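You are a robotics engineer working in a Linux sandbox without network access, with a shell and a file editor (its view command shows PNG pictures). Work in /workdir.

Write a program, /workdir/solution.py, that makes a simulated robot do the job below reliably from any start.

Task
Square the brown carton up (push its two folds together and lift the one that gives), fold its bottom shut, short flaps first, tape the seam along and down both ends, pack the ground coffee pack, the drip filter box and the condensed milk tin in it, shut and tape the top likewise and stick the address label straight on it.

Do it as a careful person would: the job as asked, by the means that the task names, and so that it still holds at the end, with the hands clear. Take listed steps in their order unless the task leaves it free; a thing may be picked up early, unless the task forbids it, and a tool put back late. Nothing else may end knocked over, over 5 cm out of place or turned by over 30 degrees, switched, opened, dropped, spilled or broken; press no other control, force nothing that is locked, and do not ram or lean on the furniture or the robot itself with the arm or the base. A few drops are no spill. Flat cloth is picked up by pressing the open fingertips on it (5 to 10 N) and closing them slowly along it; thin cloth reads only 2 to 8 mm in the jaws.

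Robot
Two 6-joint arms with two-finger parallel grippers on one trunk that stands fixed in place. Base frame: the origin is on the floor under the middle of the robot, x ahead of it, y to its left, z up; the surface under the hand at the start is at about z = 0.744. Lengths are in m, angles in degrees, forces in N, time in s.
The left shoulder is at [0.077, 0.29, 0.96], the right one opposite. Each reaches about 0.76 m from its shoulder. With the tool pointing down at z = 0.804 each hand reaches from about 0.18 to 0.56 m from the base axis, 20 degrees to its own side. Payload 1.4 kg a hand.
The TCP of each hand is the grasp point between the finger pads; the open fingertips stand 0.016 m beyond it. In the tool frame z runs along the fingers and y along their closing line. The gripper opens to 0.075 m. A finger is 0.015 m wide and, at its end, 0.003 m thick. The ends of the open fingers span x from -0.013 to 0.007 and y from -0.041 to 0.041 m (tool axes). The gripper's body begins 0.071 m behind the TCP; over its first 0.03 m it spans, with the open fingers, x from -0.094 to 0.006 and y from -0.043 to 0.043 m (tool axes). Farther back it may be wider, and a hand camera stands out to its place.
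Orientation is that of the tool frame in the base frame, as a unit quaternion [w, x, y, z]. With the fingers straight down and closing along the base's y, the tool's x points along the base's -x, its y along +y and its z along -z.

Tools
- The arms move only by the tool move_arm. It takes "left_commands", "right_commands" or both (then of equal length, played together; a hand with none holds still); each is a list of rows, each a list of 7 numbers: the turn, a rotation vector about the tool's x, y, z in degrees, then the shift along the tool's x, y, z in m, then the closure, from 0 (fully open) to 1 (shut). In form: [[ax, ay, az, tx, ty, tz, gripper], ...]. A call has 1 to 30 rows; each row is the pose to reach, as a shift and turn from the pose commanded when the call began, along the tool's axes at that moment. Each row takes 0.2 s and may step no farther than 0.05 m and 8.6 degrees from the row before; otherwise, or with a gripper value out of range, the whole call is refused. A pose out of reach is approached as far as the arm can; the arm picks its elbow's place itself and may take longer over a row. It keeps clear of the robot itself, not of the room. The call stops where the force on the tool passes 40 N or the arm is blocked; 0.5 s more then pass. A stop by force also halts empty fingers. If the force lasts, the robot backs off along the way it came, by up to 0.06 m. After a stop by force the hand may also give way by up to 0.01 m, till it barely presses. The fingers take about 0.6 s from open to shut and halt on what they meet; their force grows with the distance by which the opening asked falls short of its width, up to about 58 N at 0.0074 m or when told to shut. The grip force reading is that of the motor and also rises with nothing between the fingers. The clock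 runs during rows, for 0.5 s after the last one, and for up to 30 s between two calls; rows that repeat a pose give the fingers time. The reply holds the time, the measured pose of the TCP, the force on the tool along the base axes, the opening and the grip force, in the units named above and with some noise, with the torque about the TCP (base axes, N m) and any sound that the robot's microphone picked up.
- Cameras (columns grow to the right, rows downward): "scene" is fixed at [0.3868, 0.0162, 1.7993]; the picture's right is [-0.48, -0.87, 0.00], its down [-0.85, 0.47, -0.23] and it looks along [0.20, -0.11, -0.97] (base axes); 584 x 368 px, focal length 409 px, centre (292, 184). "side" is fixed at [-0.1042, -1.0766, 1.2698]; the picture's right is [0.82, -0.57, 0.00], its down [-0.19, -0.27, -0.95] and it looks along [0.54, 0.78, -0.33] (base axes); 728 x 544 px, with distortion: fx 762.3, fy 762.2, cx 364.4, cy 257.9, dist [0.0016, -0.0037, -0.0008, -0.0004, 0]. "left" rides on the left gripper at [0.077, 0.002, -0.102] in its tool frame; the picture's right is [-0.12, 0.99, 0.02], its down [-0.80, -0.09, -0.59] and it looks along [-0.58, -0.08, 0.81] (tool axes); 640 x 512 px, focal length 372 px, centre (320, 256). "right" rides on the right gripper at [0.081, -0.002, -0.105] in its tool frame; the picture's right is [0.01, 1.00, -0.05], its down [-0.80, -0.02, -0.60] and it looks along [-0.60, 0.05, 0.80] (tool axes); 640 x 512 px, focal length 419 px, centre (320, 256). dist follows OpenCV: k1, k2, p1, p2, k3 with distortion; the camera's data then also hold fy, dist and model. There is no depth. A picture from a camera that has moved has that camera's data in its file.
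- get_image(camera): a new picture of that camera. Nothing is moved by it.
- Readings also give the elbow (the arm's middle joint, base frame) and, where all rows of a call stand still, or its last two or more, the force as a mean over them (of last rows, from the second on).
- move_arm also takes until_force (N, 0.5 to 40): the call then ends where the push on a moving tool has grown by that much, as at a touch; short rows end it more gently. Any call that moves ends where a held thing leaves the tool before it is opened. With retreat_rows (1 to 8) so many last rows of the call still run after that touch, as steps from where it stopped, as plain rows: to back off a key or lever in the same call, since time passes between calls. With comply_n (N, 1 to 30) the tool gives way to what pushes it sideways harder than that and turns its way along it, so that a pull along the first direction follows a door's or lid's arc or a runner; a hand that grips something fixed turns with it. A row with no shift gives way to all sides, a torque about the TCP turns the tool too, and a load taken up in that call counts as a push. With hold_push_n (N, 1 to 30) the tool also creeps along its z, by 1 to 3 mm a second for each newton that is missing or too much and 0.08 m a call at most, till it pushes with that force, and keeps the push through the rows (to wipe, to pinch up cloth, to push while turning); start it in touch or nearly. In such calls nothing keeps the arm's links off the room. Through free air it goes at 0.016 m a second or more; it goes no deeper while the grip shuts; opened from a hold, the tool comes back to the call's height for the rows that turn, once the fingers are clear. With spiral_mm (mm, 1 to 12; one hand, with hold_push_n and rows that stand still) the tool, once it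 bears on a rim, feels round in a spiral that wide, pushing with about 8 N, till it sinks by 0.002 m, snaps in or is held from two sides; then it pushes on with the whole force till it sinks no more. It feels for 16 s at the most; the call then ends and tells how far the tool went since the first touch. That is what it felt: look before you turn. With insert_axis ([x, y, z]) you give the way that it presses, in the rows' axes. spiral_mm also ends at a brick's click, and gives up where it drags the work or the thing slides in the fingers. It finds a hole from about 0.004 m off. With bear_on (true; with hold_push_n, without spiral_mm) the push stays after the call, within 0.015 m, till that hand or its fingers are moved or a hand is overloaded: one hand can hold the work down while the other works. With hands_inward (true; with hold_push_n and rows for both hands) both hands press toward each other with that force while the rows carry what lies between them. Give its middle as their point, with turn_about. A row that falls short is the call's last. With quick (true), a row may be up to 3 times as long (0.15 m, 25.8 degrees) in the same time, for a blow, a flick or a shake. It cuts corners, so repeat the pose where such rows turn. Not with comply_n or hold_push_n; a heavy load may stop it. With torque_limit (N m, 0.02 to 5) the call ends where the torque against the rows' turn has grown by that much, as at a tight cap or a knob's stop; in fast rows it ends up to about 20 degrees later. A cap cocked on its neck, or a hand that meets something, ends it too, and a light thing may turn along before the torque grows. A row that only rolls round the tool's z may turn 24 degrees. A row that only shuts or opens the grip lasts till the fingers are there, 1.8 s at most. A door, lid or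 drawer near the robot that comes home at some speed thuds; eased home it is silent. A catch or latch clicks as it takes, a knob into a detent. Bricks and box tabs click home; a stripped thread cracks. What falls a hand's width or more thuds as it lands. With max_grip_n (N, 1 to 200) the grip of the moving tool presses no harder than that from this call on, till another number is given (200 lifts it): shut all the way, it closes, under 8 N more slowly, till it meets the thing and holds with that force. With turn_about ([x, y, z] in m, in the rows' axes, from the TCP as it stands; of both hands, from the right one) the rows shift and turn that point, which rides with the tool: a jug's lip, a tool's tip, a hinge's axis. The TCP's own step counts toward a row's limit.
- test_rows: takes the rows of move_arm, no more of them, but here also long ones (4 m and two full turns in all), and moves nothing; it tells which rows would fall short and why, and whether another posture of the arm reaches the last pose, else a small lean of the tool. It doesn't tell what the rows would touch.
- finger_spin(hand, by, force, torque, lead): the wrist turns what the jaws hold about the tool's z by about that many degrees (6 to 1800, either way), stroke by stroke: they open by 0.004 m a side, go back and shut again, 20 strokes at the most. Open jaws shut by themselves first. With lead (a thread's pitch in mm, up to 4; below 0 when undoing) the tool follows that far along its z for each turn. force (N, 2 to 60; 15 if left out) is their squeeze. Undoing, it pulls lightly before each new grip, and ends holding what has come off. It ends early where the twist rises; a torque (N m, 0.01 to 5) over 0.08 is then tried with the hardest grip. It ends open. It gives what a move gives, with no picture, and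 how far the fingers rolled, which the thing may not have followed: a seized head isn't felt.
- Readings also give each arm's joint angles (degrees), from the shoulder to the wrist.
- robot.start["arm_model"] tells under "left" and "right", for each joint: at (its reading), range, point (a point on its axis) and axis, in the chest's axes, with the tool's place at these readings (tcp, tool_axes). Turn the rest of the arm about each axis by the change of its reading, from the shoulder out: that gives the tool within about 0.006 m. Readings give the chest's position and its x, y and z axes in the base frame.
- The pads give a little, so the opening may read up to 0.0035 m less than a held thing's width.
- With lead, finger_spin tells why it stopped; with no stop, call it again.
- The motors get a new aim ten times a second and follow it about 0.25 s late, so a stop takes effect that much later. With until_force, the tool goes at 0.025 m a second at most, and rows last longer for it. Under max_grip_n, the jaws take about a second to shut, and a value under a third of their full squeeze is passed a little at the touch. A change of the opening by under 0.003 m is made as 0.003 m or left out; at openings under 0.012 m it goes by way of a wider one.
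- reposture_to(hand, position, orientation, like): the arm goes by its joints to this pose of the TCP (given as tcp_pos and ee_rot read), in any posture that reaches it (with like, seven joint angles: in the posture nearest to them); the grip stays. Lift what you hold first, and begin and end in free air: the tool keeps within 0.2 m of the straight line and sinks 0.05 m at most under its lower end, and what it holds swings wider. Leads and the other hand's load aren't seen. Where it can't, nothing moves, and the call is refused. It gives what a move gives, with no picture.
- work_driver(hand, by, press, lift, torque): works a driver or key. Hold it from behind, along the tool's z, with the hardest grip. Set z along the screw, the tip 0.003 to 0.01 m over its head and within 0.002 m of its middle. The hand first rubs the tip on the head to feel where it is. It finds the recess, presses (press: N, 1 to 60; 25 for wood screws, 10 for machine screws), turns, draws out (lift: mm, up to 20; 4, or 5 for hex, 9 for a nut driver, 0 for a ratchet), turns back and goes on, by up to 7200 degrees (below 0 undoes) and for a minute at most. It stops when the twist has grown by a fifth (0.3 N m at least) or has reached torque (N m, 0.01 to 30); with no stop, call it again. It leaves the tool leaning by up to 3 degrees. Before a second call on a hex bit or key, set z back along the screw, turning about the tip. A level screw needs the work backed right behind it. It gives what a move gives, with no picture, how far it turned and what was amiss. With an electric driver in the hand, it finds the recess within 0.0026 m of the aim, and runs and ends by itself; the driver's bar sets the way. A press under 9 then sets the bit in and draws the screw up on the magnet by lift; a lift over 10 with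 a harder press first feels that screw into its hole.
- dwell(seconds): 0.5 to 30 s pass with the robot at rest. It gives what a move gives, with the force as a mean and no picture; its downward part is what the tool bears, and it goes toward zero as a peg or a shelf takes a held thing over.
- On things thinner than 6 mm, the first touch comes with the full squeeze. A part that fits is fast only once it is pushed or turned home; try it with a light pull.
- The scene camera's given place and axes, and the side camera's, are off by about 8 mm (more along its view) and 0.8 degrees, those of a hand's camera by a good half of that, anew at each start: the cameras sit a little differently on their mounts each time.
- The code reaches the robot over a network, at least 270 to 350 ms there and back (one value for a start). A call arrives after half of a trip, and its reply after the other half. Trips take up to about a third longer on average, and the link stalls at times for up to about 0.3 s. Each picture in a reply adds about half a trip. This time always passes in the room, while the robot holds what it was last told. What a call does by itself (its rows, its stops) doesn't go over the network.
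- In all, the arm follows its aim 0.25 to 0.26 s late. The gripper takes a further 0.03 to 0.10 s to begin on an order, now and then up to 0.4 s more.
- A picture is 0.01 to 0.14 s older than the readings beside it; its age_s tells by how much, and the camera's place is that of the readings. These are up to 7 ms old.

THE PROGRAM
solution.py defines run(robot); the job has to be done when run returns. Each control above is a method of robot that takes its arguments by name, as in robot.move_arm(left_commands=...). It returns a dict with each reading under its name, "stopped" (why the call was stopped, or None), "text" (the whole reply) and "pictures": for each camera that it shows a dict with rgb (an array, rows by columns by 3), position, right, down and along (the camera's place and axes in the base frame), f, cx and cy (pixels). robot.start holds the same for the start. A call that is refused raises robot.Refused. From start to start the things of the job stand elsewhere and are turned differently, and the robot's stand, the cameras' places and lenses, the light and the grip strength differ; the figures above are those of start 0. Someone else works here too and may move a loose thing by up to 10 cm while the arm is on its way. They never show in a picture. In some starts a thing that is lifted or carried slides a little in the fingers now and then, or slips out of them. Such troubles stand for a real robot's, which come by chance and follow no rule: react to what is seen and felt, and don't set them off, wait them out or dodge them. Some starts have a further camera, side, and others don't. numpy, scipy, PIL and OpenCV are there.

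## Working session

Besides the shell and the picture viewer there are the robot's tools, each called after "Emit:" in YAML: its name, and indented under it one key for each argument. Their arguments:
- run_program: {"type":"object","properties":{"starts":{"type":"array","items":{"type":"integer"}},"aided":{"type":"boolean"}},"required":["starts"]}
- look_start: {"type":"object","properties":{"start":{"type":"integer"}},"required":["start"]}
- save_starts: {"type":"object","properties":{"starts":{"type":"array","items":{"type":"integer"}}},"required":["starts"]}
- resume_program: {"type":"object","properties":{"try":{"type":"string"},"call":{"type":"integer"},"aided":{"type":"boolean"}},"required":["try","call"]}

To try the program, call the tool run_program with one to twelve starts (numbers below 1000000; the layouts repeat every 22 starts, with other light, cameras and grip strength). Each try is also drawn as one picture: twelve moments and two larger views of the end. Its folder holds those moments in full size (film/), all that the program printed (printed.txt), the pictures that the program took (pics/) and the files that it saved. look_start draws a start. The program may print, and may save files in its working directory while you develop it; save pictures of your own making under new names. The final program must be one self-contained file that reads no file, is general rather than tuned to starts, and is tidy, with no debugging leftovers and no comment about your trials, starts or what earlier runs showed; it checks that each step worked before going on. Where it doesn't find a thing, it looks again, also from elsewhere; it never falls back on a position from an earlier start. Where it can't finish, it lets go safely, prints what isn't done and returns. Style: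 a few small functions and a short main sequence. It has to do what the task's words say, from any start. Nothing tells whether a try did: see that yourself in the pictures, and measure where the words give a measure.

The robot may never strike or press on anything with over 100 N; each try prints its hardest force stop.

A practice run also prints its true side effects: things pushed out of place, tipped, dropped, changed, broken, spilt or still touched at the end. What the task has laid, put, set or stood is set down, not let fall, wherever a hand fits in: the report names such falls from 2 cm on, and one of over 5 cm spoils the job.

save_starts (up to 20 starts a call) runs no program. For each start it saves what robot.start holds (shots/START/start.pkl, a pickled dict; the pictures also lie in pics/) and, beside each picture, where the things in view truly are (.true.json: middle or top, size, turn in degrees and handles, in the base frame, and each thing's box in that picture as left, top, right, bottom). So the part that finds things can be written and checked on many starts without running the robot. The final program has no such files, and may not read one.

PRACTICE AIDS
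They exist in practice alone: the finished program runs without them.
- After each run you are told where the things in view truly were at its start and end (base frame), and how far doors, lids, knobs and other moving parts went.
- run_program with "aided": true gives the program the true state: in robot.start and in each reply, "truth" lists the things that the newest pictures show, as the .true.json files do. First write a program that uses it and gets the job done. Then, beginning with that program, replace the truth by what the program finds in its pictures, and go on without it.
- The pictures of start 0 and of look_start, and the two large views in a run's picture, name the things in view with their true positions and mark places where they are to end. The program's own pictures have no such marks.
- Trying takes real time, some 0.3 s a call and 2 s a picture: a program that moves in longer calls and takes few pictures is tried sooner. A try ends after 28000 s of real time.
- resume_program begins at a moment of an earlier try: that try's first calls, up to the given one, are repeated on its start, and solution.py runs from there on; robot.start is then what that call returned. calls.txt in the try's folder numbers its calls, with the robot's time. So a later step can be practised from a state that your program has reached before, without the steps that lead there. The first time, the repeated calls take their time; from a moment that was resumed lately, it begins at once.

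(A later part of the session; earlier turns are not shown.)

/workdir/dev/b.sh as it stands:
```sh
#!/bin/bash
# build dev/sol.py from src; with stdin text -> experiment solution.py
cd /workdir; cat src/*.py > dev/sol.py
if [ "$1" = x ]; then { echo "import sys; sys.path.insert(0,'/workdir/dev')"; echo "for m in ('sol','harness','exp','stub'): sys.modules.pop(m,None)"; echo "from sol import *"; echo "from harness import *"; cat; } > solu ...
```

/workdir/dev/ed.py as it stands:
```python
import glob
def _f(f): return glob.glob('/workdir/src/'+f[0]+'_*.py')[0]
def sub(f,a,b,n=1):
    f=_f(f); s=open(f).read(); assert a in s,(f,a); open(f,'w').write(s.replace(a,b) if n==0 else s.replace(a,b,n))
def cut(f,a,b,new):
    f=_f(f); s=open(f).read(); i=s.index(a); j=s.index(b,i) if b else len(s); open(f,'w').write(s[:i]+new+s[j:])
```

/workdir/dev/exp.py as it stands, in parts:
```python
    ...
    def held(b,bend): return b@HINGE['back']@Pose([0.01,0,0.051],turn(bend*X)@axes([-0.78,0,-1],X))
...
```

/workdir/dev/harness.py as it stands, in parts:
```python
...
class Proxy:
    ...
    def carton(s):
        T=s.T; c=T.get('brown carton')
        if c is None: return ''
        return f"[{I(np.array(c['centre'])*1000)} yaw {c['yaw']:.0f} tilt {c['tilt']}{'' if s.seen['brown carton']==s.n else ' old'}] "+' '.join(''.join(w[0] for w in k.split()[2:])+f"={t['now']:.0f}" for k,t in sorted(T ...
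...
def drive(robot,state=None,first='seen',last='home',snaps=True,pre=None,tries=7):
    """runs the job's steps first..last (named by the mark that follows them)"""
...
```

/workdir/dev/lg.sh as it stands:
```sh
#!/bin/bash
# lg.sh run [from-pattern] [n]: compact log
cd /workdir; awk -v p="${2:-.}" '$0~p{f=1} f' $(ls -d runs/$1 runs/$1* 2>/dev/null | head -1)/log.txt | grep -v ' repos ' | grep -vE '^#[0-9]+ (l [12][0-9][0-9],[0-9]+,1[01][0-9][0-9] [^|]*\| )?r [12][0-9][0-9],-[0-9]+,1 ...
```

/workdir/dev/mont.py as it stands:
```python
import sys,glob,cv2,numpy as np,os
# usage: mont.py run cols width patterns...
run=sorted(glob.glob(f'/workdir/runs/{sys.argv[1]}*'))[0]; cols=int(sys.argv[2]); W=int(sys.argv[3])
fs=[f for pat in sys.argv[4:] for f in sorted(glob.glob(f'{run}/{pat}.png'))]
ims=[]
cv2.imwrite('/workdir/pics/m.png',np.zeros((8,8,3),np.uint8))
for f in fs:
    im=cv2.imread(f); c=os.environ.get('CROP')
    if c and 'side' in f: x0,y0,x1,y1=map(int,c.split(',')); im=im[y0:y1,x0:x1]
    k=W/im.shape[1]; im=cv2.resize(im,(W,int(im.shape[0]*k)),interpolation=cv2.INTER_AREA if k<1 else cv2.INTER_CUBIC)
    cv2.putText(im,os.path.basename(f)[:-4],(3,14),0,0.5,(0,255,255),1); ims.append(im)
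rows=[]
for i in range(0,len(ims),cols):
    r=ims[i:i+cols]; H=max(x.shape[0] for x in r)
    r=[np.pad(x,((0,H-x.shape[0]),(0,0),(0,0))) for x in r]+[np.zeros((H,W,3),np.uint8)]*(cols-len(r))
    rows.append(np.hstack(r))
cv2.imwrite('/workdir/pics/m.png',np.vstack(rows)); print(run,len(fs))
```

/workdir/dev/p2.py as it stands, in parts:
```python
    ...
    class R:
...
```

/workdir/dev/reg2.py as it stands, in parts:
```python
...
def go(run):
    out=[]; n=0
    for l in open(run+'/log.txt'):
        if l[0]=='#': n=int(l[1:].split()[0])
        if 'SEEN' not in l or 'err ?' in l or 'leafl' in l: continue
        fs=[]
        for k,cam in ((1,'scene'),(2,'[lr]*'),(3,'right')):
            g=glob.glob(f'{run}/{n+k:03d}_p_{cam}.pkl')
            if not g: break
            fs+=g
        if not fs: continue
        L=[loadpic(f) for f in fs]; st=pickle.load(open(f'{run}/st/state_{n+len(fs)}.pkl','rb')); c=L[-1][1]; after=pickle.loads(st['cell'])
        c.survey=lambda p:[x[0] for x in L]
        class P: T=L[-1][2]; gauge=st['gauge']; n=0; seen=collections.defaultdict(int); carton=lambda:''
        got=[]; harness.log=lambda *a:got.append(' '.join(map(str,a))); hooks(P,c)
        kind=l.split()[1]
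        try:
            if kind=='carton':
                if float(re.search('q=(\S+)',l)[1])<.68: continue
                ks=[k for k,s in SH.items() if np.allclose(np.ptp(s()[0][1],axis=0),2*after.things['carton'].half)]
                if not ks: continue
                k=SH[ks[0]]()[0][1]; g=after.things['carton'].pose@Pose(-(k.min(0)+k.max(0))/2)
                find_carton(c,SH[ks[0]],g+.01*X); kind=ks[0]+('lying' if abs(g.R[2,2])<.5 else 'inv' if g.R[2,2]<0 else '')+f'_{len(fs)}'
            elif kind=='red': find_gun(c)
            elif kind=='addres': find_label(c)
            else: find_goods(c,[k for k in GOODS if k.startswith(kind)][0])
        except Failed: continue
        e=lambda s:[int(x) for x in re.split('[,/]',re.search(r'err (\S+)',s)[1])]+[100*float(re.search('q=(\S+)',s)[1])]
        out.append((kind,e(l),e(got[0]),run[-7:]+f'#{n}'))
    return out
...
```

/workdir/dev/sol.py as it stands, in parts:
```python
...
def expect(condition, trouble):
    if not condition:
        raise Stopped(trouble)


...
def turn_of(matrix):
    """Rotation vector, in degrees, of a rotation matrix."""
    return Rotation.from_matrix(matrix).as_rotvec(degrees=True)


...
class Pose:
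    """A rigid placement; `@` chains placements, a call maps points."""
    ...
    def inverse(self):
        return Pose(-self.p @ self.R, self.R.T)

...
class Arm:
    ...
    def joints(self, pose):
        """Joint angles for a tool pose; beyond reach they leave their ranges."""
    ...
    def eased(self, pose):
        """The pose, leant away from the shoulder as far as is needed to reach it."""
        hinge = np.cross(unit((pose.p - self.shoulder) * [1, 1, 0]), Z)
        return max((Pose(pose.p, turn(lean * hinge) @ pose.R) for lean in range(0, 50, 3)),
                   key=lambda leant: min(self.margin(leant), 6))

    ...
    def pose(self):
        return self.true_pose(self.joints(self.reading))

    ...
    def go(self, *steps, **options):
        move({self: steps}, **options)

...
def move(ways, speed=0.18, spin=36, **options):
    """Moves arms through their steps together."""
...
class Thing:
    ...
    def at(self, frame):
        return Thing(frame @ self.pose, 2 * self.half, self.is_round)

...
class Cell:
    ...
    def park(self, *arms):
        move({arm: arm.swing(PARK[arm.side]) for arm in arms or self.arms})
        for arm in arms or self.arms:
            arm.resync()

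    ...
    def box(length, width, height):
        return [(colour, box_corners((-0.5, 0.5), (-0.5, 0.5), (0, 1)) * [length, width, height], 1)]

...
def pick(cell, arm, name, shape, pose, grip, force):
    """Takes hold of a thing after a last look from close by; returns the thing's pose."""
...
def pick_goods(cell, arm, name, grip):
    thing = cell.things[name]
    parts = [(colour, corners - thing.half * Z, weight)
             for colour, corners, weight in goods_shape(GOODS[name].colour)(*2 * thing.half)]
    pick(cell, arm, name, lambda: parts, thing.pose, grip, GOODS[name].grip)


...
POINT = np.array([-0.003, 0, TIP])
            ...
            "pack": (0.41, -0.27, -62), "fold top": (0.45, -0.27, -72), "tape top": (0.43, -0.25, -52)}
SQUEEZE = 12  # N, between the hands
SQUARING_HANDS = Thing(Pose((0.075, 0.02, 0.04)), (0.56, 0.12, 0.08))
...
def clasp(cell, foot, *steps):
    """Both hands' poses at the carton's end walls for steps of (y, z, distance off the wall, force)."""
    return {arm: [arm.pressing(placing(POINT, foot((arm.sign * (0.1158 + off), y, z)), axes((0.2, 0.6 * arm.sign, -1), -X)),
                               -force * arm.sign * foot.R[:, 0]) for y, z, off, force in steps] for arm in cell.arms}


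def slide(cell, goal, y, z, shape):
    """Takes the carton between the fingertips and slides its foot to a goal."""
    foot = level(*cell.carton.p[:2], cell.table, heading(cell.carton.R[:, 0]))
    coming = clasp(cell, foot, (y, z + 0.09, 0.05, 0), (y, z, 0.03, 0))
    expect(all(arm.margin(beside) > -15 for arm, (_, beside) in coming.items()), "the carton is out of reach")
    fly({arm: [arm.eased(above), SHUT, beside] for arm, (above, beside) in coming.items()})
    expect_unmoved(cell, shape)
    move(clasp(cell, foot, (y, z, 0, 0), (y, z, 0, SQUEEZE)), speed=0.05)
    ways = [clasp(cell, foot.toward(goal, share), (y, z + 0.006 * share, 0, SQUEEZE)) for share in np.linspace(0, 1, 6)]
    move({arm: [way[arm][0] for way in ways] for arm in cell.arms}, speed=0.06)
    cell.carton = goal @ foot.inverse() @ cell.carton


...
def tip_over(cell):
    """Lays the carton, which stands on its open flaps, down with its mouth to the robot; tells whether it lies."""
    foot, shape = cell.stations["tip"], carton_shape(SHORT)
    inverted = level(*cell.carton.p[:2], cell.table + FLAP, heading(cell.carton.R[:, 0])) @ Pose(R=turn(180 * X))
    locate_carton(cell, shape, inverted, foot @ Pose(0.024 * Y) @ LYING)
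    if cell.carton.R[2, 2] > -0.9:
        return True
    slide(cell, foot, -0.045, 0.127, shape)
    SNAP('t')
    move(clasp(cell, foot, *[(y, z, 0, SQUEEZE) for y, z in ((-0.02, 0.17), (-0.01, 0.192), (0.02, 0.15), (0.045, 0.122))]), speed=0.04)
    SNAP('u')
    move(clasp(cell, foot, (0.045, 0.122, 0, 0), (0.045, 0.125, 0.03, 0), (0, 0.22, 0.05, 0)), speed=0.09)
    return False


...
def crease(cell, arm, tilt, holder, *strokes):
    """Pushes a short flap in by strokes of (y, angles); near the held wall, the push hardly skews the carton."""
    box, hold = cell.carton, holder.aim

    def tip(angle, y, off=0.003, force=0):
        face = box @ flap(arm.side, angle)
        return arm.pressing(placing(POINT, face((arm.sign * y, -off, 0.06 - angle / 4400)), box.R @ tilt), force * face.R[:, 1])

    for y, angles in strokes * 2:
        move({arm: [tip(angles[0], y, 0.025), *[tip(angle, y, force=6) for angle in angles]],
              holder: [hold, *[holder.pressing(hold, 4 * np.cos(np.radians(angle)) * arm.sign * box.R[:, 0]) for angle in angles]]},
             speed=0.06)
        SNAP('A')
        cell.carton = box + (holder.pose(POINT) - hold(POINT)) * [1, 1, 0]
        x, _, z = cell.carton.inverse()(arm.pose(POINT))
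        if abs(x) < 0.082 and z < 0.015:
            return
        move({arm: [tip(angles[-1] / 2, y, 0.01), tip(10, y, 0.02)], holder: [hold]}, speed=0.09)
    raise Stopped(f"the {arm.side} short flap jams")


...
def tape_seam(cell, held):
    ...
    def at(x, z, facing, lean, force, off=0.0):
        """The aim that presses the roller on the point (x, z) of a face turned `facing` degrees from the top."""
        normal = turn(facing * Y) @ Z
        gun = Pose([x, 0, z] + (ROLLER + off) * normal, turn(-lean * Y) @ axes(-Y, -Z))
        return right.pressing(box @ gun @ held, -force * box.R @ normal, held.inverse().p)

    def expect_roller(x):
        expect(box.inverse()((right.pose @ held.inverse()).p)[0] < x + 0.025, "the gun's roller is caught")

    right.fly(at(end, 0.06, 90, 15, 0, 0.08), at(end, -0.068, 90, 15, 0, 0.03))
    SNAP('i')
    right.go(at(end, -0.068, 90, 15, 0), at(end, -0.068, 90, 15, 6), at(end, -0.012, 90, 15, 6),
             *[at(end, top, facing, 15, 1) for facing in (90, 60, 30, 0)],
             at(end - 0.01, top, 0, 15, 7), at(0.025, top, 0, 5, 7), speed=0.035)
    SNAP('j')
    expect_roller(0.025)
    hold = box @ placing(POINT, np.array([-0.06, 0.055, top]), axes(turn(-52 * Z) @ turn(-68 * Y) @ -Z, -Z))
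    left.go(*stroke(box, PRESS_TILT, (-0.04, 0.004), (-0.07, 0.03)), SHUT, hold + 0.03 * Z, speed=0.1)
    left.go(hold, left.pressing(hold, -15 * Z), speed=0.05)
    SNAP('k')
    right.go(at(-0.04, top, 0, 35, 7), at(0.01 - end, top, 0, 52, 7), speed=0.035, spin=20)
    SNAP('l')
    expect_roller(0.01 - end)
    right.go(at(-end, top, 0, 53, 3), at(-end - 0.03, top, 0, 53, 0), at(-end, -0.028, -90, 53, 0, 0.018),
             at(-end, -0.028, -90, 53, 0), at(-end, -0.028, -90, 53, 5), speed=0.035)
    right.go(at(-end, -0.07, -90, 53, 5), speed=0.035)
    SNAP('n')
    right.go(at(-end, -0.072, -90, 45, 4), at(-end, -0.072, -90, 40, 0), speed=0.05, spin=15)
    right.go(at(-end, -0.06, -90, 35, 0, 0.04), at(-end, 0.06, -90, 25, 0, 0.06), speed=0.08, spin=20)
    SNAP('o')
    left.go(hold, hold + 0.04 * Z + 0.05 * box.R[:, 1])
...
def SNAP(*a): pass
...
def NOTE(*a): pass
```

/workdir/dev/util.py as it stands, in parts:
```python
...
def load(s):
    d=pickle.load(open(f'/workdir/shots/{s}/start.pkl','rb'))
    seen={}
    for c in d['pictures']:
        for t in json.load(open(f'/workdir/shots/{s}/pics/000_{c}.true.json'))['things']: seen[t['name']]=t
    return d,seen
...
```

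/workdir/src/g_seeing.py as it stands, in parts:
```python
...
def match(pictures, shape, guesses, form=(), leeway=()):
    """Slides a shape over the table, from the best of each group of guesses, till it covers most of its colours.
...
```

```bash
cd /workdir/dev; sed -i "s/n=0; seen=coll/n=snap=mark=0; seen=coll/; s/re.search('q=/re.search(r'q=/g" reg2.py; time OMP_NUM_THREADS=1 python3 reg2.py '073_*' 2>&1 | tail -22
```

```text
L0/0_3 14 | mean 3,4,2,0,91 sd 1,2,1,1,1 max 6,10,3,3 minq 89 | mean 3,3,2,0,90 sd 2,1,1,1,1 max 6,7,3,1 minq 88 start32#165
L0/0lying_3 20 | mean 0,-1,-5,0,95 sd 2,1,2,1,1 max 4,2,7,1 minq 94 | mean 0,-1,-3,0,95 sd 2,1,1,1,1 max 3,2,5,1 minq 94 start24#154
L0/36_2 7 | mean 3,2,1,-1,86 sd 2,2,2,1,2 max 8,5,3,2 minq 84 | mean 0,0,1,0,86 sd 1,1,2,0,2 max 2,1,3,1 minq 84 _start0#203
L0/36_3 7 | mean 1,3,2,0,82 sd 1,2,1,1,2 max 3,6,3,1 minq 79 | mean 0,2,2,0,82 sd 1,1,1,1,2 max 2,4,3,1 minq 79 start32#207
L65/65_3 2 | mean 6,5,2,0,92 sd 0,0,0,0,0 max 7,5,2,0 minq 92 | mean 5,5,2,0,93 sd 0,0,0,0,0 max 5,5,2,0 minq 93 start32#233
L90/90_2 13 | mean 3,6,2,-2,90 sd 4,6,0,3,6 max 11,20,3,9 minq 79 | mean 1,2,25,0,87 sd 2,2,34,1,14 max 4,7,76,2 minq 62 start32#229
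L90/90_3 53 | mean 4,2,2,0,92 sd 2,1,0,1,4 max 8,4,3,1 minq 76 | mean 2,1,67,0,89 sd 3,1,25,1,8 max 7,4,77,1 minq 59 start29#392
L90/90inv_3 10 | mean 4,-1,1,0,92 sd 2,1,0,1,1 max 8,4,1,2 minq 90 | mean 3,-1,75,-1,92 sd 2,1,0,1,1 max 6,3,75,2 minq 89 start31#298
L90/90lying_3 16 | mean 7,-2,-4,0,93 sd 4,0,4,1,2 max 21,2,11,1 minq 91 | mean 7,-2,72,0,92 sd 4,0,4,1,2 max 21,2,84,1 minq 90 start11#387
S90/90_2 4 | mean -1,0,2,0,95 sd 1,0,0,0,1 max 2,1,2,1 minq 94 | mean -2,0,2,0,95 sd 1,0,0,0,1 max 3,1,2,1 minq 94 _start0#468
S90/90_3 14 | mean 2,2,2,-1,87 sd 1,1,0,1,5 max 3,3,2,2 minq 77 | mean 0,1,2,-1,86 sd 1,1,0,1,5 max 3,3,2,2 minq 76 _start0#507
addres 14 | mean 1,0,0,78 sd 2,2,1,2 max 6,4,2 minq 75 | mean 0,0,0,78 sd 2,2,1,2 max 6,4,2 minq 75 start31#57
conden 30 | mean 7,4,3,49 sd 26,21,28,8 max 144,117,44 minq 25 | mean 6,4,8,49 sd 26,21,28,8 max 143,117,43 minq 24 start12#189
drip 28 | mean 2,0,0,86 sd 3,2,1,5 max 12,4,3 minq 71 | mean 2,0,0,86 sd 3,1,1,5 max 11,3,3 minq 71 start31#65
ground 28 | mean 2,0,0,73 sd 3,2,1,15 max 9,4,2 minq 38 | mean 1,0,0,73 sd 3,2,1,15 max 9,4,2 minq 38 start31#112
red 49 | mean 3,1,1,83 sd 3,2,1,5 max 9,5,3 minq 59 | mean 2,1,1,83 sd 3,2,1,5 max 8,5,3 minq 59 start32#78
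real	0m47.599s
user	1m17.221s
sys	0m1.306s
```

```bash
cd /workdir/dev; cat > t2.py <<'E'
from dry2 import *
o=sol.crease
def cr(c,arm,tilt,h,*st):
    sol.SNAP=lambda t:t=='A' and print(arm.side,I(c.carton.inverse()(arm.pose(POINT))*1000),I(c.carton.inverse()(arm.aim(POINT))*1000),I(arm.joints(arm.aim)),I(c.carton.p*1000),I((h.pose.p-h.aim.p)*1000))
    o(c,arm,tilt,h,*st)
sol.crease=cr
print(go(3)[:300])
E
python3 t2.py | head -12; sed -n '1394p;1564p;1074p;1692p' sol.py
```

```text
right 68,-46,39 68,-46,39 -8,17,90,65,58,-27 440,-190,920 0,0,0
right 63,-10,-5 63,-10,-5 -5,23,90,55,62,-24 442,-198,920 0,0,0
left -81,-58,-13 -81,-58,-13 44,38,77,33,53,-22 440,-191,920 0,0,0
right 66,-46,39 66,-46,39 -19,28,91,59,57,-41 450,-270,846 0,0,0
right 62,-10,-4 62,-10,-4 -16,34,90,49,60,-37 452,-278,846 0,0,0
left -83,-58,-16 -83,-58,-16 50,58,59,28,56,-16 450,-271,846 0,0,0
left -82,-57,-16 -82,-58,-16 50,58,59,28,56,-16 450,-270,846 0,0,0
right 66,-46,39 66,-46,39 -19,28,91,59,57,-41 450,-270,846 0,0,0
right 62,-10,-4 62,-10,-4 -16,34,90,49,60,-37 452,-278,846 0,0,0
left -83,-58,-16 -83,-58,-16 50,58,59,28,56,-16 450,-271,846 0,0,0
left -82,-57,-16 -82,-58,-16 50,58,59,28,56,-16 450,-270,846 0,0,0
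right 66,-46,39 66,-46,39 -19,28,91,59,57,-41 450,-270,846 0,0,0
    arm.go(arm.eased(arm.aim @ HOVER), arm.eased(arm.aim @ HOVER + 0.12 * Z))
    left.go(*way, speed=0.1, spin=25)
    left.fly(way[0], OPEN, *way[1:3])
    lift(arm, 0.21)
```

```bash
cd /workdir/dev; for s in 0 5 29 31 32 11 12; do python3 tr.py 073_start$s '*_A' | cut -c1-110; done 2>&1 | grep -E 'l[bt]f=[0-9]{2}' | head -20; sed -n '1397p;1694,1695p' sol.py
```

```text
    left.go(left.aim @ Pose(-0.08 * Z))
    expect_unmoved(cell, carton_shape(SHORT))
    arm.go(over(0.3, 0.14), over(0.5, 0.09), over(1, 0.05), speed=0.08)
```

```bash
cd /workdir/dev; for s in 0 5 29 31 32 11 12; do python3 tr.py 073_start$s '*_A' | cut -c1-90; done 2>&1 | head -40
```

```text
gauge 7,1,-2
171_A_side box off -3,0,0 0,44,-1,0
    l -54,-73,47 {'f': (-1, 1)}
    r 72,-44,41 {'f': (4, 0), 'r': (0, 0)}
174_A_side box off -4,-1,0 0,89,-1,0
    l -54,-72,46 {'f': (-2, 1), 'l': (11, 0)}
    r 64,-14,0 {'r': (-1, 1)}
180_A_side box off -1,0,0 0,45,-1,89
    l -64,-55,1 {'l': (-2, 0)}
    r 35,-73,38 {'f': (-1, 1), 'r': (0, 0)}
424_A_side box off -5,-2,0 0,48,0,0
    l -51,-76,46 {'f': (0, 0)}
    r 75,-42,38 {'f': (5, 0), 'r': (3, 0)}
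427_A_side box off -3,2,0 0,91,0,0
    l -53,-74,45 {'f': (0, 1), 'l': (11, 0)}
    r 63,-11,-1 {'r': (-1, 1)}
433_A_side box off -2,0,0 0,46,0,90
    l -65,-55,-2 {'l': (-3, 0)}
    r 34,-77,38 {'f': (0, 0), 'r': (0, 0)}
gauge -8,1,1
198_A_side box off -5,-2,0 0,44,-1,0
    l -52,-73,47 {'f': (-1, 1)}
    r 75,-41,40 {'f': (6, 1), 'r': (1, 0)}
201_A_side box off -5,-2,0 0,88,-1,0
    l -53,-70,46 {'f': (-4, 1), 'l': (11, 0)}
    r 66,-9,0 {'r': (-2, 1)}
207_A_side box off -2,-2,0 0,45,-1,90
    l -64,-53,0 {'l': (-2, 0)}
    r 34,-73,37 {'f': (-2, 1), 'r': (-1, 0)}
472_A_side box off -1,-2,0 0,48,-1,1
    l -54,-76,48 {'f': (1, 0), 'l': (11, 0)}
    r 73,-43,38 {'f': (5, 0), 'r': (3, 0)}
475_A_side box off -1,2,0 0,88,-1,1
    l -56,-74,47 {'f': (0, 1), 'l': (8, 0)}
    r 59,-11,0 {'r': (-1, 0)}
481_A_side box off -1,0,0 1,45,-1,88
    l -61,-55,3 {'l': (-1, 0)}
    r 34,-76,38 {'f': (0, 0), 'r': (0, 0)}
gauge -5,-2,1
183_A_side box off -5,-1,0 0,43,-1,0
```

```bash
cd /workdir/dev; python3 - <<'E'
from ed import *
sub('j','abs(x) < 0.082','abs(x) < 0.085')
sub('i','left.go(left.aim @ Pose(-0.08 * Z))','left.go(left.eased(left.aim @ Pose(-0.08 * Z)))')
sub('h','''    pick(cell, arm, name, lambda: parts''','''    cell.park(cell.left if arm is cell.right else cell.right)
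    pick(cell, arm, name, lambda: parts''')
E
cd ..; dev/b.sh x <<'E'
def run(robot):
    if 'start11' in os.getcwd(): drive(robot,state=('073_start11','bottom'),first='lying',last='upright',snaps='tu')
    else: drive(robot,state=('073_start32','end'),first='bottom',last='upright',snaps='jklotu',tries=2)
E
```

```text
(no output)
```

Emit:
resume_program:
  try: "073_start11"
  call: 282
  aided: true

```text
start 11: the program ran to its end; ended at 657 s after 33 calls; force stops 0; side effects: none; picture: runs/075_start11/film.png
truly, at the start (base frame, m): brown carton middle [0.456, -0.176, 0.734], turned -5.0 degrees; ground coffee pack middle [0.495, 0.18, 0.755], turned 177.0 degrees; brown carton inside top [0.452, -0.221, 0.811], turned -5.0 degrees; drip filter box middle [0.476, 0.062, 0.769], turned -18.0 degrees; condensed milk tin middle [0.458, 0.314, 0.76], turned -136.0 degrees; address label middle [0.68, 0.145, 0.808], turned -82.0 degrees; brown carton left wall middle [0.421, -0.173, 0.741], turned to 2.0 degrees (shut 90.0, open 0.0); brown carton left bottom flap middle [0.414, -0.258, 0.741], turned to 0.0 degrees (shut 90.0, open 0.0); brown carton front bottom flap middle [0.449, -0.265, 0.734], turned to 0.0 degrees (shut 90.0, open 0.0); brown carton left top flap middle [0.428, -0.089, 0.741], turned to 0.0 degrees (shut 90.0, open 0.0); brown carton front top flap middle [0.464, -0.088, 0.734], turned to 0.0 degrees (shut 90.0, open 0.0); brown carton back wall middle [0.606, -0.189, 0.743], turned to 178.0 degrees (shut 90.0, open 0.0); brown carton back bottom flap middle [0.598, -0.278, 0.743], turned to 0.0 degrees (shut 90.0, open 0.0); brown carton back top flap middle [0.613, -0.1, 0.743], turned to 0.0 degrees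 (shut 90.0, open 0.0); brown carton right bottom flap middle [0.633, -0.277, 0.737], turned to -0.0 degrees (shut 90.0, open 0.0); red tape gun middle [0.515, -0.49, 0.761], turned -43.0 degrees
truly, at the end (base frame, m): brown carton middle [0.466, -0.249, 0.785], turned -63.0 degrees; ground coffee pack middle [0.495, 0.18, 0.755], turned 177.0 degrees; brown carton inside top [0.398, -0.283, 0.74], turned -63.0 degrees; drip filter box middle [0.558, 0.254, 0.769], turned -20.0 degrees; condensed milk tin middle [0.458, 0.314, 0.76], turned -136.0 degrees; address label middle [0.68, 0.145, 0.808], turned -82.0 degrees; brown carton left top flap middle [0.348, -0.185, 0.87], turned to -1.2 degrees (shut 90.0, open 0.0); brown carton back top flap middle [0.332, -0.322, 0.874], turned to 0.9 degrees (shut 90.0, open 0.0); brown carton front top flap middle [0.467, -0.248, 0.874], turned to -1.2 degrees (shut 90.0, open 0.0); brown carton left wall middle [0.349, -0.185, 0.785], turned to 88.0 degrees (shut 90.0, open 0.0); brown carton back wall middle [0.331, -0.322, 0.785], turned to 92.0 degrees (shut 90.0, open 0.0); brown carton right top flap middle [0.449, -0.384, 0.87], turned to 1.4 degrees (shut 90.0, open 0.0); brown carton left bottom flap middle [0.367, -0.219, 0.738], turned to 89.9 degrees (shut 90.0, open 0.0); brown carton back bottom flap middle [0.366, -0.305, 0.734], turned to 90.2 degrees (shut 90.0, open 0.0); brown carton right wall middle [0.449, -0.385, 0.785], turned to 88.0 degrees (shut 90.0, open 0.0); brown carton front bottom flap middle [0.432, -0.266, 0.734], turned to 90.2 degrees (shut 90.0, open 0.0)
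truly, parts that move: brown carton left wall turns from 90 (shut) to 0 (open) degrees: 2 at the start, 2 to 88 on the way, 88 at the end; brown carton left bottom flap turns from 90 (shut) to 0 (open) degrees: 0 at the start, 0 to 90 on the way, 89.9 at the end; brown carton front bottom flap turns from 90 (shut) to 0 (open) degrees: 0 at the start, 0 to 90.3 on the way, 90.2 at the end; brown carton left top flap turns from 90 (shut) to 0 (open) degrees: 0 at the start, -1.3 to 0 on the way, -1.2 at the end; brown carton front top flap turns from 90 (shut) to 0 (open) degrees: 0 at the start, -12.8 to 0 on the way, -1.2 at the end; brown carton back wall turns from 90 (shut) to 0 (open) degrees: 178 at the start, 92 to 178 on the way, 92 at the end; brown carton back bottom flap turns from 90 (shut) to 0 (open) degrees: 0 at the start, 0 to 90.3 on the way, 90.2 at the end; brown carton back top flap turns from 90 (shut) to 0 (open) degrees: 0 at the start, 0 to 0.9 on the way, 0.9 at the end
```

Emit:
resume_program:
  try: "073_start32"
  call: 298
  aided: true

```text
start 32: the program ran to its end; ended at 978 s after 181 calls; force stops 0; side effects: none; picture: runs/076_start32/film.png
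truly, at the start (base frame, m): brown carton middle [0.413, 0.036, 0.738], turned -72.0 degrees; ground coffee pack middle [0.295, 0.343, 0.756], turned 103.0 degrees; brown carton inside top [0.371, 0.023, 0.814], turned -72.0 degrees; drip filter box middle [0.357, 0.188, 0.767], turned 4.0 degrees; condensed milk tin middle [0.413, 0.403, 0.763], turned 115.0 degrees; address label middle [0.564, 0.277, 0.811], turned -87.0 degrees; brown carton left bottom flap middle [0.322, 0.044, 0.744], turned to 0.0 degrees (shut 90.0, open 0.0); brown carton front bottom flap middle [0.328, 0.009, 0.738], turned to 0.0 degrees (shut 90.0, open 0.0); brown carton left wall middle [0.402, 0.07, 0.744], turned to 2.0 degrees (shut 90.0, open 0.0); brown carton back bottom flap middle [0.374, -0.134, 0.747], turned to 0.0 degrees (shut 90.0, open 0.0); brown carton right bottom flap middle [0.388, -0.166, 0.74], turned to -0.0 degrees (shut 90.0, open 0.0); brown carton back wall middle [0.459, -0.107, 0.747], turned to 178.0 degrees (shut 90.0, open 0.0); brown carton left top flap middle [0.483, 0.095, 0.744], turned to 0.0 degrees (shut 90.0, open 0.0); brown carton front top flap middle [0.498, 0.063, 0.738], turned to 0.0 degrees (shut 90.0, open 0.0); brown carton right wall middle [0.469, -0.14, 0.74], turned to 2.0 degrees (shut 90.0, open 0.0); brown carton back top flap middle [0.543, -0.08, 0.747], turned to 0.0 degrees (shut 90.0, open 0.0)
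truly, at the end (base frame, m): brown carton middle [0.475, -0.233, 0.788], turned -63.0 degrees; ground coffee pack middle [0.295, 0.343, 0.756], turned 103.0 degrees; brown carton inside top [0.406, -0.268, 0.744], turned -63.0 degrees; drip filter box middle [0.357, 0.188, 0.767], turned 4.0 degrees; condensed milk tin middle [0.413, 0.403, 0.763], turned 115.0 degrees; address label middle [0.564, 0.277, 0.811], turned -87.0 degrees; brown carton back top flap middle [0.34, -0.305, 0.877], turned to 1.0 degrees (shut 90.0, open 0.0); brown carton left top flap middle [0.356, -0.17, 0.873], turned to 0.9 degrees (shut 90.0, open 0.0); brown carton back wall middle [0.339, -0.305, 0.788], turned to 91.0 degrees (shut 90.0, open 0.0); brown carton front top flap middle [0.475, -0.233, 0.877], turned to 0.2 degrees (shut 90.0, open 0.0); brown carton left wall middle [0.355, -0.17, 0.788], turned to 89.0 degrees (shut 90.0, open 0.0); brown carton right top flap middle [0.459, -0.368, 0.873], turned to -0.0 degrees (shut 90.0, open 0.0); brown carton left bottom flap middle [0.374, -0.203, 0.741], turned to 89.9 degrees (shut 90.0, open 0.0); brown carton back bottom flap middle [0.373, -0.288, 0.738], turned to 90.2 degrees (shut 90.0, open 0.0); brown carton right wall middle [0.458, -0.368, 0.788], turned to 89.0 degrees (shut 90.0, open 0.0); brown carton front bottom flap middle [0.441, -0.25, 0.738], turned to 90.2 degrees (shut 90.0, open 0.0)
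truly, parts that move: brown carton left bottom flap turns from 90 (shut) to 0 (open) degrees: 0 at the start, 0 to 101.7 on the way, 89.9 at the end; brown carton front bottom flap turns from 90 (shut) to 0 (open) degrees: 0 at the start, -1.8 to 90.3 on the way, 90.2 at the end; brown carton left wall turns from 90 (shut) to 0 (open) degrees: 2 at the start, 2 to 135 on the way, 89 at the end; brown carton back bottom flap turns from 90 (shut) to 0 (open) degrees: 0 at the start, -11.4 to 90.3 on the way, 90.2 at the end; brown carton right bottom flap turns from 90 (shut) to 0 (open) degrees: -0 at the start, -0 to 90 on the way, 89.9 at the end; brown carton back wall turns from 90 (shut) to 0 (open) degrees: 178 at the start, 45 to 178 on the way, 91 at the end; brown carton left top flap turns from 90 (shut) to 0 (open) degrees: 0 at the start, 0 to 1 on the way, 0.9 at the end; brown carton front top flap turns from 90 (shut) to 0 (open) degrees: 0 at the start, -11.7 to 4.2 on the way, 0.2 at the end
```

```bash
cd /workdir; W=150 dev/lg.sh 075 . 30; echo; W=150 dev/lg.sh 076 . 400 | grep -E '^   [tu]|NOTE|MARK|stopped|snap|rip|leant|FAILED'
```

```text
  SEEN carton 433,-216 -52 0 q=0.92 err 2,-1,1/-2 [366,-283,859 yaw -50 tilt 90] lw=88
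#287 l 299,-121,874 d=-3,1,-1/1 F=0,0,2 g=0 | r 482,-369,875 d=-1,-3,0/1 F=0,0,1 g=0
  CLOSE 0,-4 2 q=0.94
#289 l 333,-144,879 d=-17,29,-24/10 F=-8,15,1 g=0 | r 466,-342,872 d=29,-28,-14/11 F=6,-13,4 g=0
#290 l 381,-34,883 d=-5,25,-20/8 F=-1,9,-2 g=0 | r 393,-270,879 d=7,-23,-15/8 F=4,-11,-1 g=0
   t [354,-170,867 yaw -86 tilt 93] lw=88
#292 l 473,-32,877 d=2,27,-12/7 F=-5,17,5 g=0 | r 494,-265,874 d=17,-26,-9/9 F=-2,-11,5 g=0
   u [481,-165,921 yaw -84 tilt 153] ltf=-1 lw=88 rtf=2
#294 l 429,22,967 d=1,-2,0/1 F=4,-2,1 g=0 | r 441,-325,967 d=0,-1,-1/1 F=1,0,-2 g=0
  SEEN carton 487,-125 -62 -2 q=0.92 err 4,-2,-1/0 [524,-117,888 yaw -62 tilt 180] ltf=-1 lw=88 rtf=1
MARK lying 298
  SEEN carton 489,-124 -62 -2 q=0.91 err 4,-2,-2/0 [524,-117,888 yaw -62 tilt 180] ltf=-1 lw=88 rtf=1
  NOTE raising 1
#303 l 383,-142,883 d=-3,4,-3/2 F=0,-1,2 g=75
  CLOSE -5,-1 0 q=0.90
#306 l 429,-120,884 d=-1,2,-3/1 F=0,0,3 g=75
#307 l 432,-120,899 d=2,3,12/4 F=-1,2,4 g=3
#308 l 462,-205,908 d=0,4,-2/1 F=-5,7,-2 g=3
#309 l 460,-205,889 d=-2,3,-2/1 F=0,0,1 g=3
#310 l 461,-207,890 d=-1,1,-1/1 F=0,0,2 g=53
#311 l 430,-150,933 d=-1,0,-1/0 F=3,-4,0 g=53
  SEEN carton 405,-262 -65 0 q=0.93 err -1,3,1/-2 [466,-249,785 yaw -63 tilt 90] ftf=-1 ltf=-1 lw=88 rtf=1
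MARK upright 315
MARK end 315

MARK shut_bottom 305
  NOTE press [-50.  -5.  -6.]
#321 r 592,-480,881 d=9,3,-124/12 F=0,1,0 g=0 stopped in row 6 (right hand): the held thing left the tool
  NOTE STOPPED fetch_gun stopped in row 6 (right hand): the held thing left the tool
#355 r 462,-234,1125 d=2,0,9/2 F=4,-1,-2 g=22 rip, rip
#356 r 433,-199,1118 d=5,0,14/3 F=3,-1,0 g=22 rip
#358 l 430,-65,940 d=3,3,-11/3 F=-5,2,1 g=0 snap, rip
#361 r 319,-38,1095 d=5,-7,13/4 F=-2,-2,0 g=22 rip, rip, rip, rip
#362 r 272,36,1069 d=2,-2,5/2 F=0,-4,-5 g=22 rip
#364 r 262,42,1035 d=-4,12,1/6 F=-6,8,-2 g=22 rip
#365 r 264,44,996 d=-3,13,4/6 F=-5,4,0 g=22 rip
#367 r 274,32,1176 d=0,2,6/1 F=-1,-4,-8 g=22 snap
  NOTE tape [57. 49. 53. 50. 47. 46. 47. 47. 28. -0. 25. 75. 69. 44. 44.]
  NOTE STOPPED shut_and_tape the tape has gaps
MARK shut_bottom 395
  NOTE press [-51.  -8.  -7.]
#414 r 477,-240,1123 d=2,-3,9/2 F=3,-1,-1 g=22 rip, rip
#415 r 451,-202,1116 d=7,-1,14/3 F=4,0,0 g=22 rip
#420 r 336,-34,1092 d=6,-8,14/4 F=1,-2,0 g=22 snap, rip, rip, rip, rip
#421 r 294,33,1070 d=3,-5,7/3 F=-1,-4,-6 g=22 rip
#423 r 283,42,1033 d=-5,12,0/6 F=-4,0,-4 g=22 the left forearm leant on something, up to 9 N rip
#424 r 285,45,995 d=-3,14,5/6 F=-3,5,0 g=22 rip
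#426 r 298,29,1175 d=3,-3,7/1 F=-1,-3,-8 g=22 the left forearm leant on something, up to 9 N snap
  NOTE tape [61. 60. 52. 48. 47. 48. 48. 46. 24. 22. 44. 69. 71. 46. 46.]
MARK bottom 445
   t [365,-157,869 yaw -88 tilt 92] lw=89
   u [472,-154,929 yaw -87 tilt 140] lw=89
MARK lying 462
  NOTE raising 1
MARK upright 479
MARK end 479
```

```bash
cd /workdir; sed -n '/^#412/,/^#428/p' runs/076_start32/log.txt | cut -c1-160; grep -c 'snap' runs/07[1-3]*/log.txt | tr '\n' ' '; grep -h 'snap, ' runs/07[1-3]*/log.txt; sed -n '/MARK shut_bottom/,/MARK bottom/p' runs/073_start29/log.txt | grep -A12 -m1 'rip' | cut -c1-160; grep -A12 'def rep' dev/exp.py; CROP=60,40,560,440 python3 dev/mont.py 076 4 400 '41[5-9]_[jk]*' '42?_[lo]*'
```

```text
#412 r 502,-274,1047 d=-6,1,0/1 F=5,-1,-3 g=22
#413 repos r 508,-276,1053  F=-4,0,-6 g=22
#414 r 477,-240,1123 d=2,-3,9/2 F=3,-1,-1 g=22 heard: rip, rip
#415 r 451,-202,1116 d=7,-1,14/3 F=4,0,0 g=22 heard: rip
   j [371,-213,862 yaw -56 tilt 90] ftf=-2 lw=89
      roller 24,-15,1 axis -1,-57,3 lean 4 gun err 3,4,9
#417 l 449,-71,952 d=6,0,1/2 F=-5,2,0 g=0
#418 l 436,-74,921 d=-4,-21,44/13 F=-2,1,21 g=0
   k [370,-214,862 yaw -56 tilt 90] btf=2 lw=89
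      roller 22,-16,1 axis -1,-57,3 lean 4 gun err 3,5,10
#420 r 336,-34,1092 d=6,-8,14/4 F=1,-2,0 g=22 heard: snap, rip, rip, rip, rip
#421 r 294,33,1070 d=3,-5,7/3 F=-1,-4,-6 g=22 heard: rip
   l [370,-214,862 yaw -56 tilt 90] btf=2 lw=89
      roller -112,1,1 axis 0,-57,0 lean 49 gun err -6,6,1
#423 r 283,42,1033 d=-5,12,0/6 F=-4,0,-4 g=22 the left forearm leant on something, up to 9 N heard: rip
#424 r 285,45,995 d=-3,14,5/6 F=-3,5,0 g=22 heard: rip
#425 r 302,21,1019 d=1,0,3/1 F=1,4,-4 g=22
#426 r 298,29,1175 d=3,-3,7/1 F=-1,-3,-8 g=22 the left forearm leant on something, up to 9 N heard: snap
   o [370,-214,862 yaw -56 tilt 90] btf=2 lw=89
      roller -182,6,67 axis 0,-57,-1 lean 25 gun err -6,3,1
#428 l 489,-45,966 d=4,-3,5/2 F=-5,2,0 g=0
runs/071_start42/log.txt:1 runs/072_start0/log.txt:3 runs/072_start1/log.txt:4 runs/072_start11/log.txt:0 runs/072_start12/log.txt:0 runs/072_start3/log.txt:0 runs/072_start4/log.txt:4 runs/072_start5/log.txt:0 runs/072_start8/log.txt:4 runs/073_start0/log.txt:4 runs/073_start11/log.txt:1 runs/073_start12/log.txt:1 runs/073_start13/log.txt:0 runs/073_start24/log.txt:0 runs/073_start29/log.txt:4 runs/073_start3/log.txt:0 runs/073_start31/log.txt:4 runs/073_start32/log.txt:2 runs/073_start5/log.txt:4 #480 r 470,-325,1062 d=4,-4,7/3 F=4,-3,-2 g=22 heard: rip, snap, rip
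#553 r 485,-318,1066 d=3,-2,9/3 F=4,-3,-2 g=22 heard: rip, snap, rip
#562 r 273,-37,931 d=-1,19,7/8 F=-6,6,0 g=22 heard: rip, snap, rip
#509 r 486,-318,1058 d=3,-1,7/2 F=4,-2,-3 g=22 heard: rip, snap, rip
#518 r 277,-38,924 d=-2,17,5/7 F=-6,6,1 g=22 heard: rip, snap, rip
#516 r 485,-318,1060 d=2,-1,7/2 F=4,-2,-3 g=22 heard: rip, snap, rip
#525 r 285,-34,926 d=-1,16,7/7 F=-7,4,1 g=22 heard: rip, snap, rip
#485 r 484,-321,1064 d=5,-3,9/3 F=4,-3,-1 g=22 heard: rip, snap, rip
#494 r 264,-43,929 d=-2,19,6/9 F=-7,6,1 g=22 heard: rip, snap, rip
#503 r 499,-328,1066 d=1,-1,6/2 F=5,-2,-3 g=22 heard: rip, snap, rip, rip
#512 r 298,-42,932 d=-1,16,5/6 F=-5,4,1 g=22 heard: rip, snap, rip
#521 r 494,-316,1059 d=4,-2,10/3 F=5,-1,-3 g=22 heard: rip, snap, rip, rip
#530 r 290,-28,921 d=-3,18,6/7 F=-6,6,0 g=22 heard: rip, snap, rip
#275 r 316,-31,1098 d=5,-6,14/4 F=0,-2,0 g=22 heard: snap, rip, rip, rip, rip
#536 r 493,-317,1070 d=3,-1,8/3 F=4,-2,-2 g=22 heard: rip, snap, rip, rip
#545 r 277,-42,932 d=-3,15,5/7 F=-6,5,0 g=22 heard: rip, snap, rip
#245 r 489,-281,1143 d=1,-1,8/2 F=3,-2,0 g=22 heard: rip, rip
#246 r 462,-245,1141 d=8,-1,19/5 F=3,-2,2 g=22 heard: rip, rip
   j [375,-259,872 yaw -51 tilt 90] lw=87
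      roller 31,-5,10 axis -1,-57,1 lean 6 gun err 1,4,0
#248 l 449,-117,962 d=4,-1,1/1 F=-6,2,-1 g=0
#249 l 445,-119,927 d=4,-20,43/13 F=-2,1,20 g=0
#250 r 340,-82,1112 d=7,-5,21/6 F=1,0,3 g=22 heard: rip, rip, rip, rip
#251 r 292,-18,1088 d=4,-9,13/6 F=1,-4,-2 g=22 heard: rip, rip
   l [377,-258,872 yaw -51 tilt 90] lw=87
      roller -101,-3,13 axis 0,-57,1 lean 52 gun err -4,5,-2
#253 r 280,-2,1049 d=-4,13,5/6 F=-5,3,-5 g=22 heard: rip
#254 r 281,-1,1010 d=-2,15,8/7 F=-4,5,0 g=22 heard: rip
#255 r 302,-24,1035 d=2,2,6/1 F=-2,2,-6 g=22
def rep(p,c):
    from harness import I
    G=c.right.pose@c.held.inverse(); g=p.T['red tape gun']; B=c.carton
    return f"roller {I(B.inverse()(G.p)*1000)} axis {I(G.R[:,2]@B.R*57)} lean {np.degrees(np.arctan2(*(G.R[:,0]@B.R*[1,0,-1])[::2])):.0f} gun err {I((g['centre']-G([-0.141,0.05,0]))@B.R*1000)}"
/workdir/runs/076_start32 4
```

View /workdir/pics/m.png

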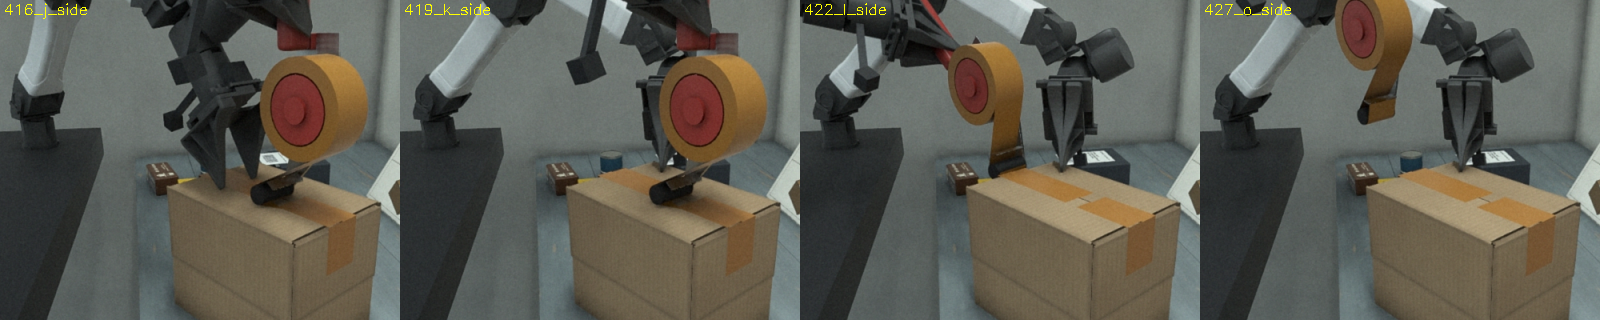

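```bash
cd /workdir; for d in runs/07[2367]_*; do grep -h roller $d/log.txt | grep -E 'roller (-?[0-9]{1,2}|-1[01][0-9]),' | sed 's/ *roller //; s/ axis [-0-9]*,-57,/ a/; s/ lean / l/; s/gun err/e/' | paste - - | sed "s/^/${d:5} /"; done; cd dev; cat > t3.py <<'E'
from p2 import *
for run,n in (('076_start32',415),('073_start29',246)):
    c=pickle.loads(pickle.load(open(f'/workdir/runs/{run}/st/state_{n}.pkl','rb'))['cell']); a=c.right
    print(a.wanted, a.joints(a.reading)-a.wanted, a.joints(a.command)-a.wanted, a.lead, c.held.p, turn_of(GUN_GRIPS[0].R.T@c.held.R))
    print(I(c.carton.inverse()((a.aim@c.held.inverse()).p)*1000))
E
python3 t3.py
```

```text
072_start0 42,0,15 a0 l8 e -4,-9,-1	-95,-7,15 a1 l53 e -5,-8,-2
072_start0 -119,2,-62 a-1 l54 e -8,-8,-5	-98,-11,7 a2 l52 e -1,0,-4
072_start0 -43,-48,19 axis -8,-56,4 l75 e 2,-3,1	
072_start1 31,-4,11 a1 l6 e -4,1,-1	-100,-4,12 a1 l52 e -6,-1,-3
072_start1 -116,1,-57 a-1 l55 e -9,0,-5	32,-2,13 a0 l6 e -2,2,-3
072_start1 -100,-3,13 a0 l52 e -3,0,-4	-118,3,-60 a-1 l54 e -7,-1,-5
072_start4 34,-6,10 a1 l6 e -4,4,4	-100,-3,11 a1 l52 e -7,5,2
072_start4 34,-5,11 a1 l6 e -3,5,3	-100,-4,11 a1 l52 e -6,5,1
072_start4 -116,0,-60 a0 l55 e -10,5,-1	
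072_start8 29,-6,7 a1 l5 e 7,3,9	-117,1,-2 a0 l49 e 2,3,3
072_start8 -114,-1,-59 a0 l55 e -2,5,3	26,-10,7 a2 l5 e 7,5,7
072_start8 -109,2,6 a0 l50 e -1,5,0	-114,-1,-60 a0 l55 e -2,7,3
073_start0 35,-2,12 a0 l7 e -4,-10,-1	-98,-6,14 a1 l53 e -4,-8,-1
073_start0 44,-1,15 a0 l8 e -3,-10,1	-98,-4,15 a1 l53 e -5,-9,1
073_start11 34,-2,12 a0 l7 e 11,-17,-3	-99,-5,13 a1 l52 e 12,-16,-4
073_start12 41,-1,14 a0 l7 e -8,-10,-1	-97,-5,14 a1 l53 e -6,-9,-4
073_start29 31,-5,10 a1 l6 e 1,4,0	-101,-3,13 a1 l52 e -4,5,-2
073_start29 33,-4,11 a1 l6 e 1,5,-1	-98,-3,13 a1 l52 e -3,6,-3
073_start31 38,-1,14 a0 l7 e -6,13,-2	-99,-2,16 a0 l52 e -4,8,-5
073_start31 44,-2,15 a0 l8 e -4,16,-3	-98,-1,16 a0 l52 e -4,9,-5
073_start32 27,-13,3 a2 l5 e 3,4,8	-116,2,-1 a0 l48 e -4,6,0
073_start5 36,-2,12 a0 l7 e 4,-1,-1	-100,-3,13 a0 l52 e 4,-1,-3
073_start5 30,-4,11 a1 l6 e 4,0,0	-100,-3,14 a1 l52 e 3,-1,-2
076_start32 21,-16,1 a3 l4 e 3,4,9	20,-17,1 a3 l4 e 3,4,10
076_start32 -116,3,-2 a1 l49 e -6,5,1	24,-15,1 a3 l4 e 3,4,9
076_start32 22,-16,1 a3 l4 e 3,5,10	-112,1,1 a0 l49 e -6,6,1
[  6.272 -14.034 108.683  22.284  67.154 -14.435] [-0.211 -0.222 -0.564 -2.44   0.123 -0.285] [ 0.08  -0.747 -0.541 -2.981  0.52   0.07 ] [ 0.08 -0.2   0.2   0.6   0.8   0.85] [-0.197  0.032 -0.004] [-0.547 -0.213  0.462]
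12,-30,-10
[ -3.718  -9.227 101.711  27.516  54.435 -20.619] [ 0.003 -0.562 -0.69  -3.462  0.22  -0.451] [ 0.08  -0.754 -0.513 -2.702  0.152  0.15 ] [ 0.08 -0.2   0.2   0.6   0.8   0.85] [-0.202  0.032 -0.005] [-0.168 -0.834  0.446]
13,-23,-7
```

```bash
cd /workdir/dev; python3 - <<'E'
from ed import *
sub('k','''    def expect_roller(x):
        expect(box.inverse()((right.pose @ held.inverse()).p)[0] < x + 0.025, "the gun's roller is caught")
''','''    def roller():
        return box.inverse()((right.pose @ held.inverse()).p)
''')
sub('k','''             at(end - 0.01, top, 0, 15, 7), at(0.025, top, 0, 5, 7), speed=0.035)
    SNAP('j')
    expect_roller(0.025)
''','''             at(end - 0.01, top, 0, 15, 8), at(0.07, top, 0, 11, 8), speed=0.035)
    NOTE("roller", (1000 * roller()).round())
    held += np.clip(0.012 - roller()[2], -0.005, 0.015) * X  # the touch tells where the handle is held
    right.go(at(0.065, top, 0, 11, 7), at(0.025, top, 0, 5, 7), speed=0.035)
    SNAP('j')
    expect(roller()[0] < 0.052, "the gun's roller is caught")
''')
sub('k','expect_roller(0.01 - end)','''expect(roller()[0] < 0.035 - end, "the gun's roller is caught")''')
sub('i','SQUEEZE = 12','SQUEEZE = 10')
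sub('i','''    move(clasp(cell, foot, *[(y, z, 0, SQUEEZE) for y, z in ((-0.02, 0.17), (-0.01, 0.192), (0.02, 0.15), (0.045, 0.122))]), speed=0.04)
''','''    swing = (-0.03, 0.17), (-0.025, 0.186), (-0.02, 0.172), (0.015, 0.152), (0.04, 0.132), (0.055, 0.114)
    move(clasp(cell, foot, *[(y, z, 0, SQUEEZE) for y, z in swing]), speed=0.04)
''')
sub('i','(0.045, 0.122, 0, 0), (0.045, 0.125, 0.03, 0), (0, 0.22, 0.05, 0)','(0.055, 0.114, 0, 0), (0.055, 0.12, 0.03, 0), (0, 0.22, 0.05, 0)')
sub('i','z + 0.006 * share','z')
E
cd ..
dev/b.sh x <<'E'
def run(robot): drive(robot,snaps='qsAcehjlotuvx',tries=4)
E
cd dev; OMP_NUM_THREADS=1 python3 dry2.py 3 12 | cut -c1-500
```

```text
3 (20s) rest 550,-525,30 m0.64; flat 450,-80,-80 m0.58; [inverted: lq2-18@stand_up:1395]; [bottom: rq3-1@fold_short_flaps:1495 lq2-5@press_shut:1566]; grou:l385,-50,40; [coffee: lq3-17@let_go:1074]; cond:l335,25,0; slide 420,-120,-100
12 (24s) rest 175,-525,20 m0.72; flat 430,-80,-112 m0.14; grou:l585,175,0; drip:l610,275,-140; cond:l660,100,-140; [room: lq2-13@set_down:1083]; [tube: lq2-10@square_up:1326]; [bottom: lq2-2@press_shut:1566]; grou:l385,-25,40; drip:l335,-75,40; cond:l335,-75,140; [tin: lq2-8@set_down:1083]
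```

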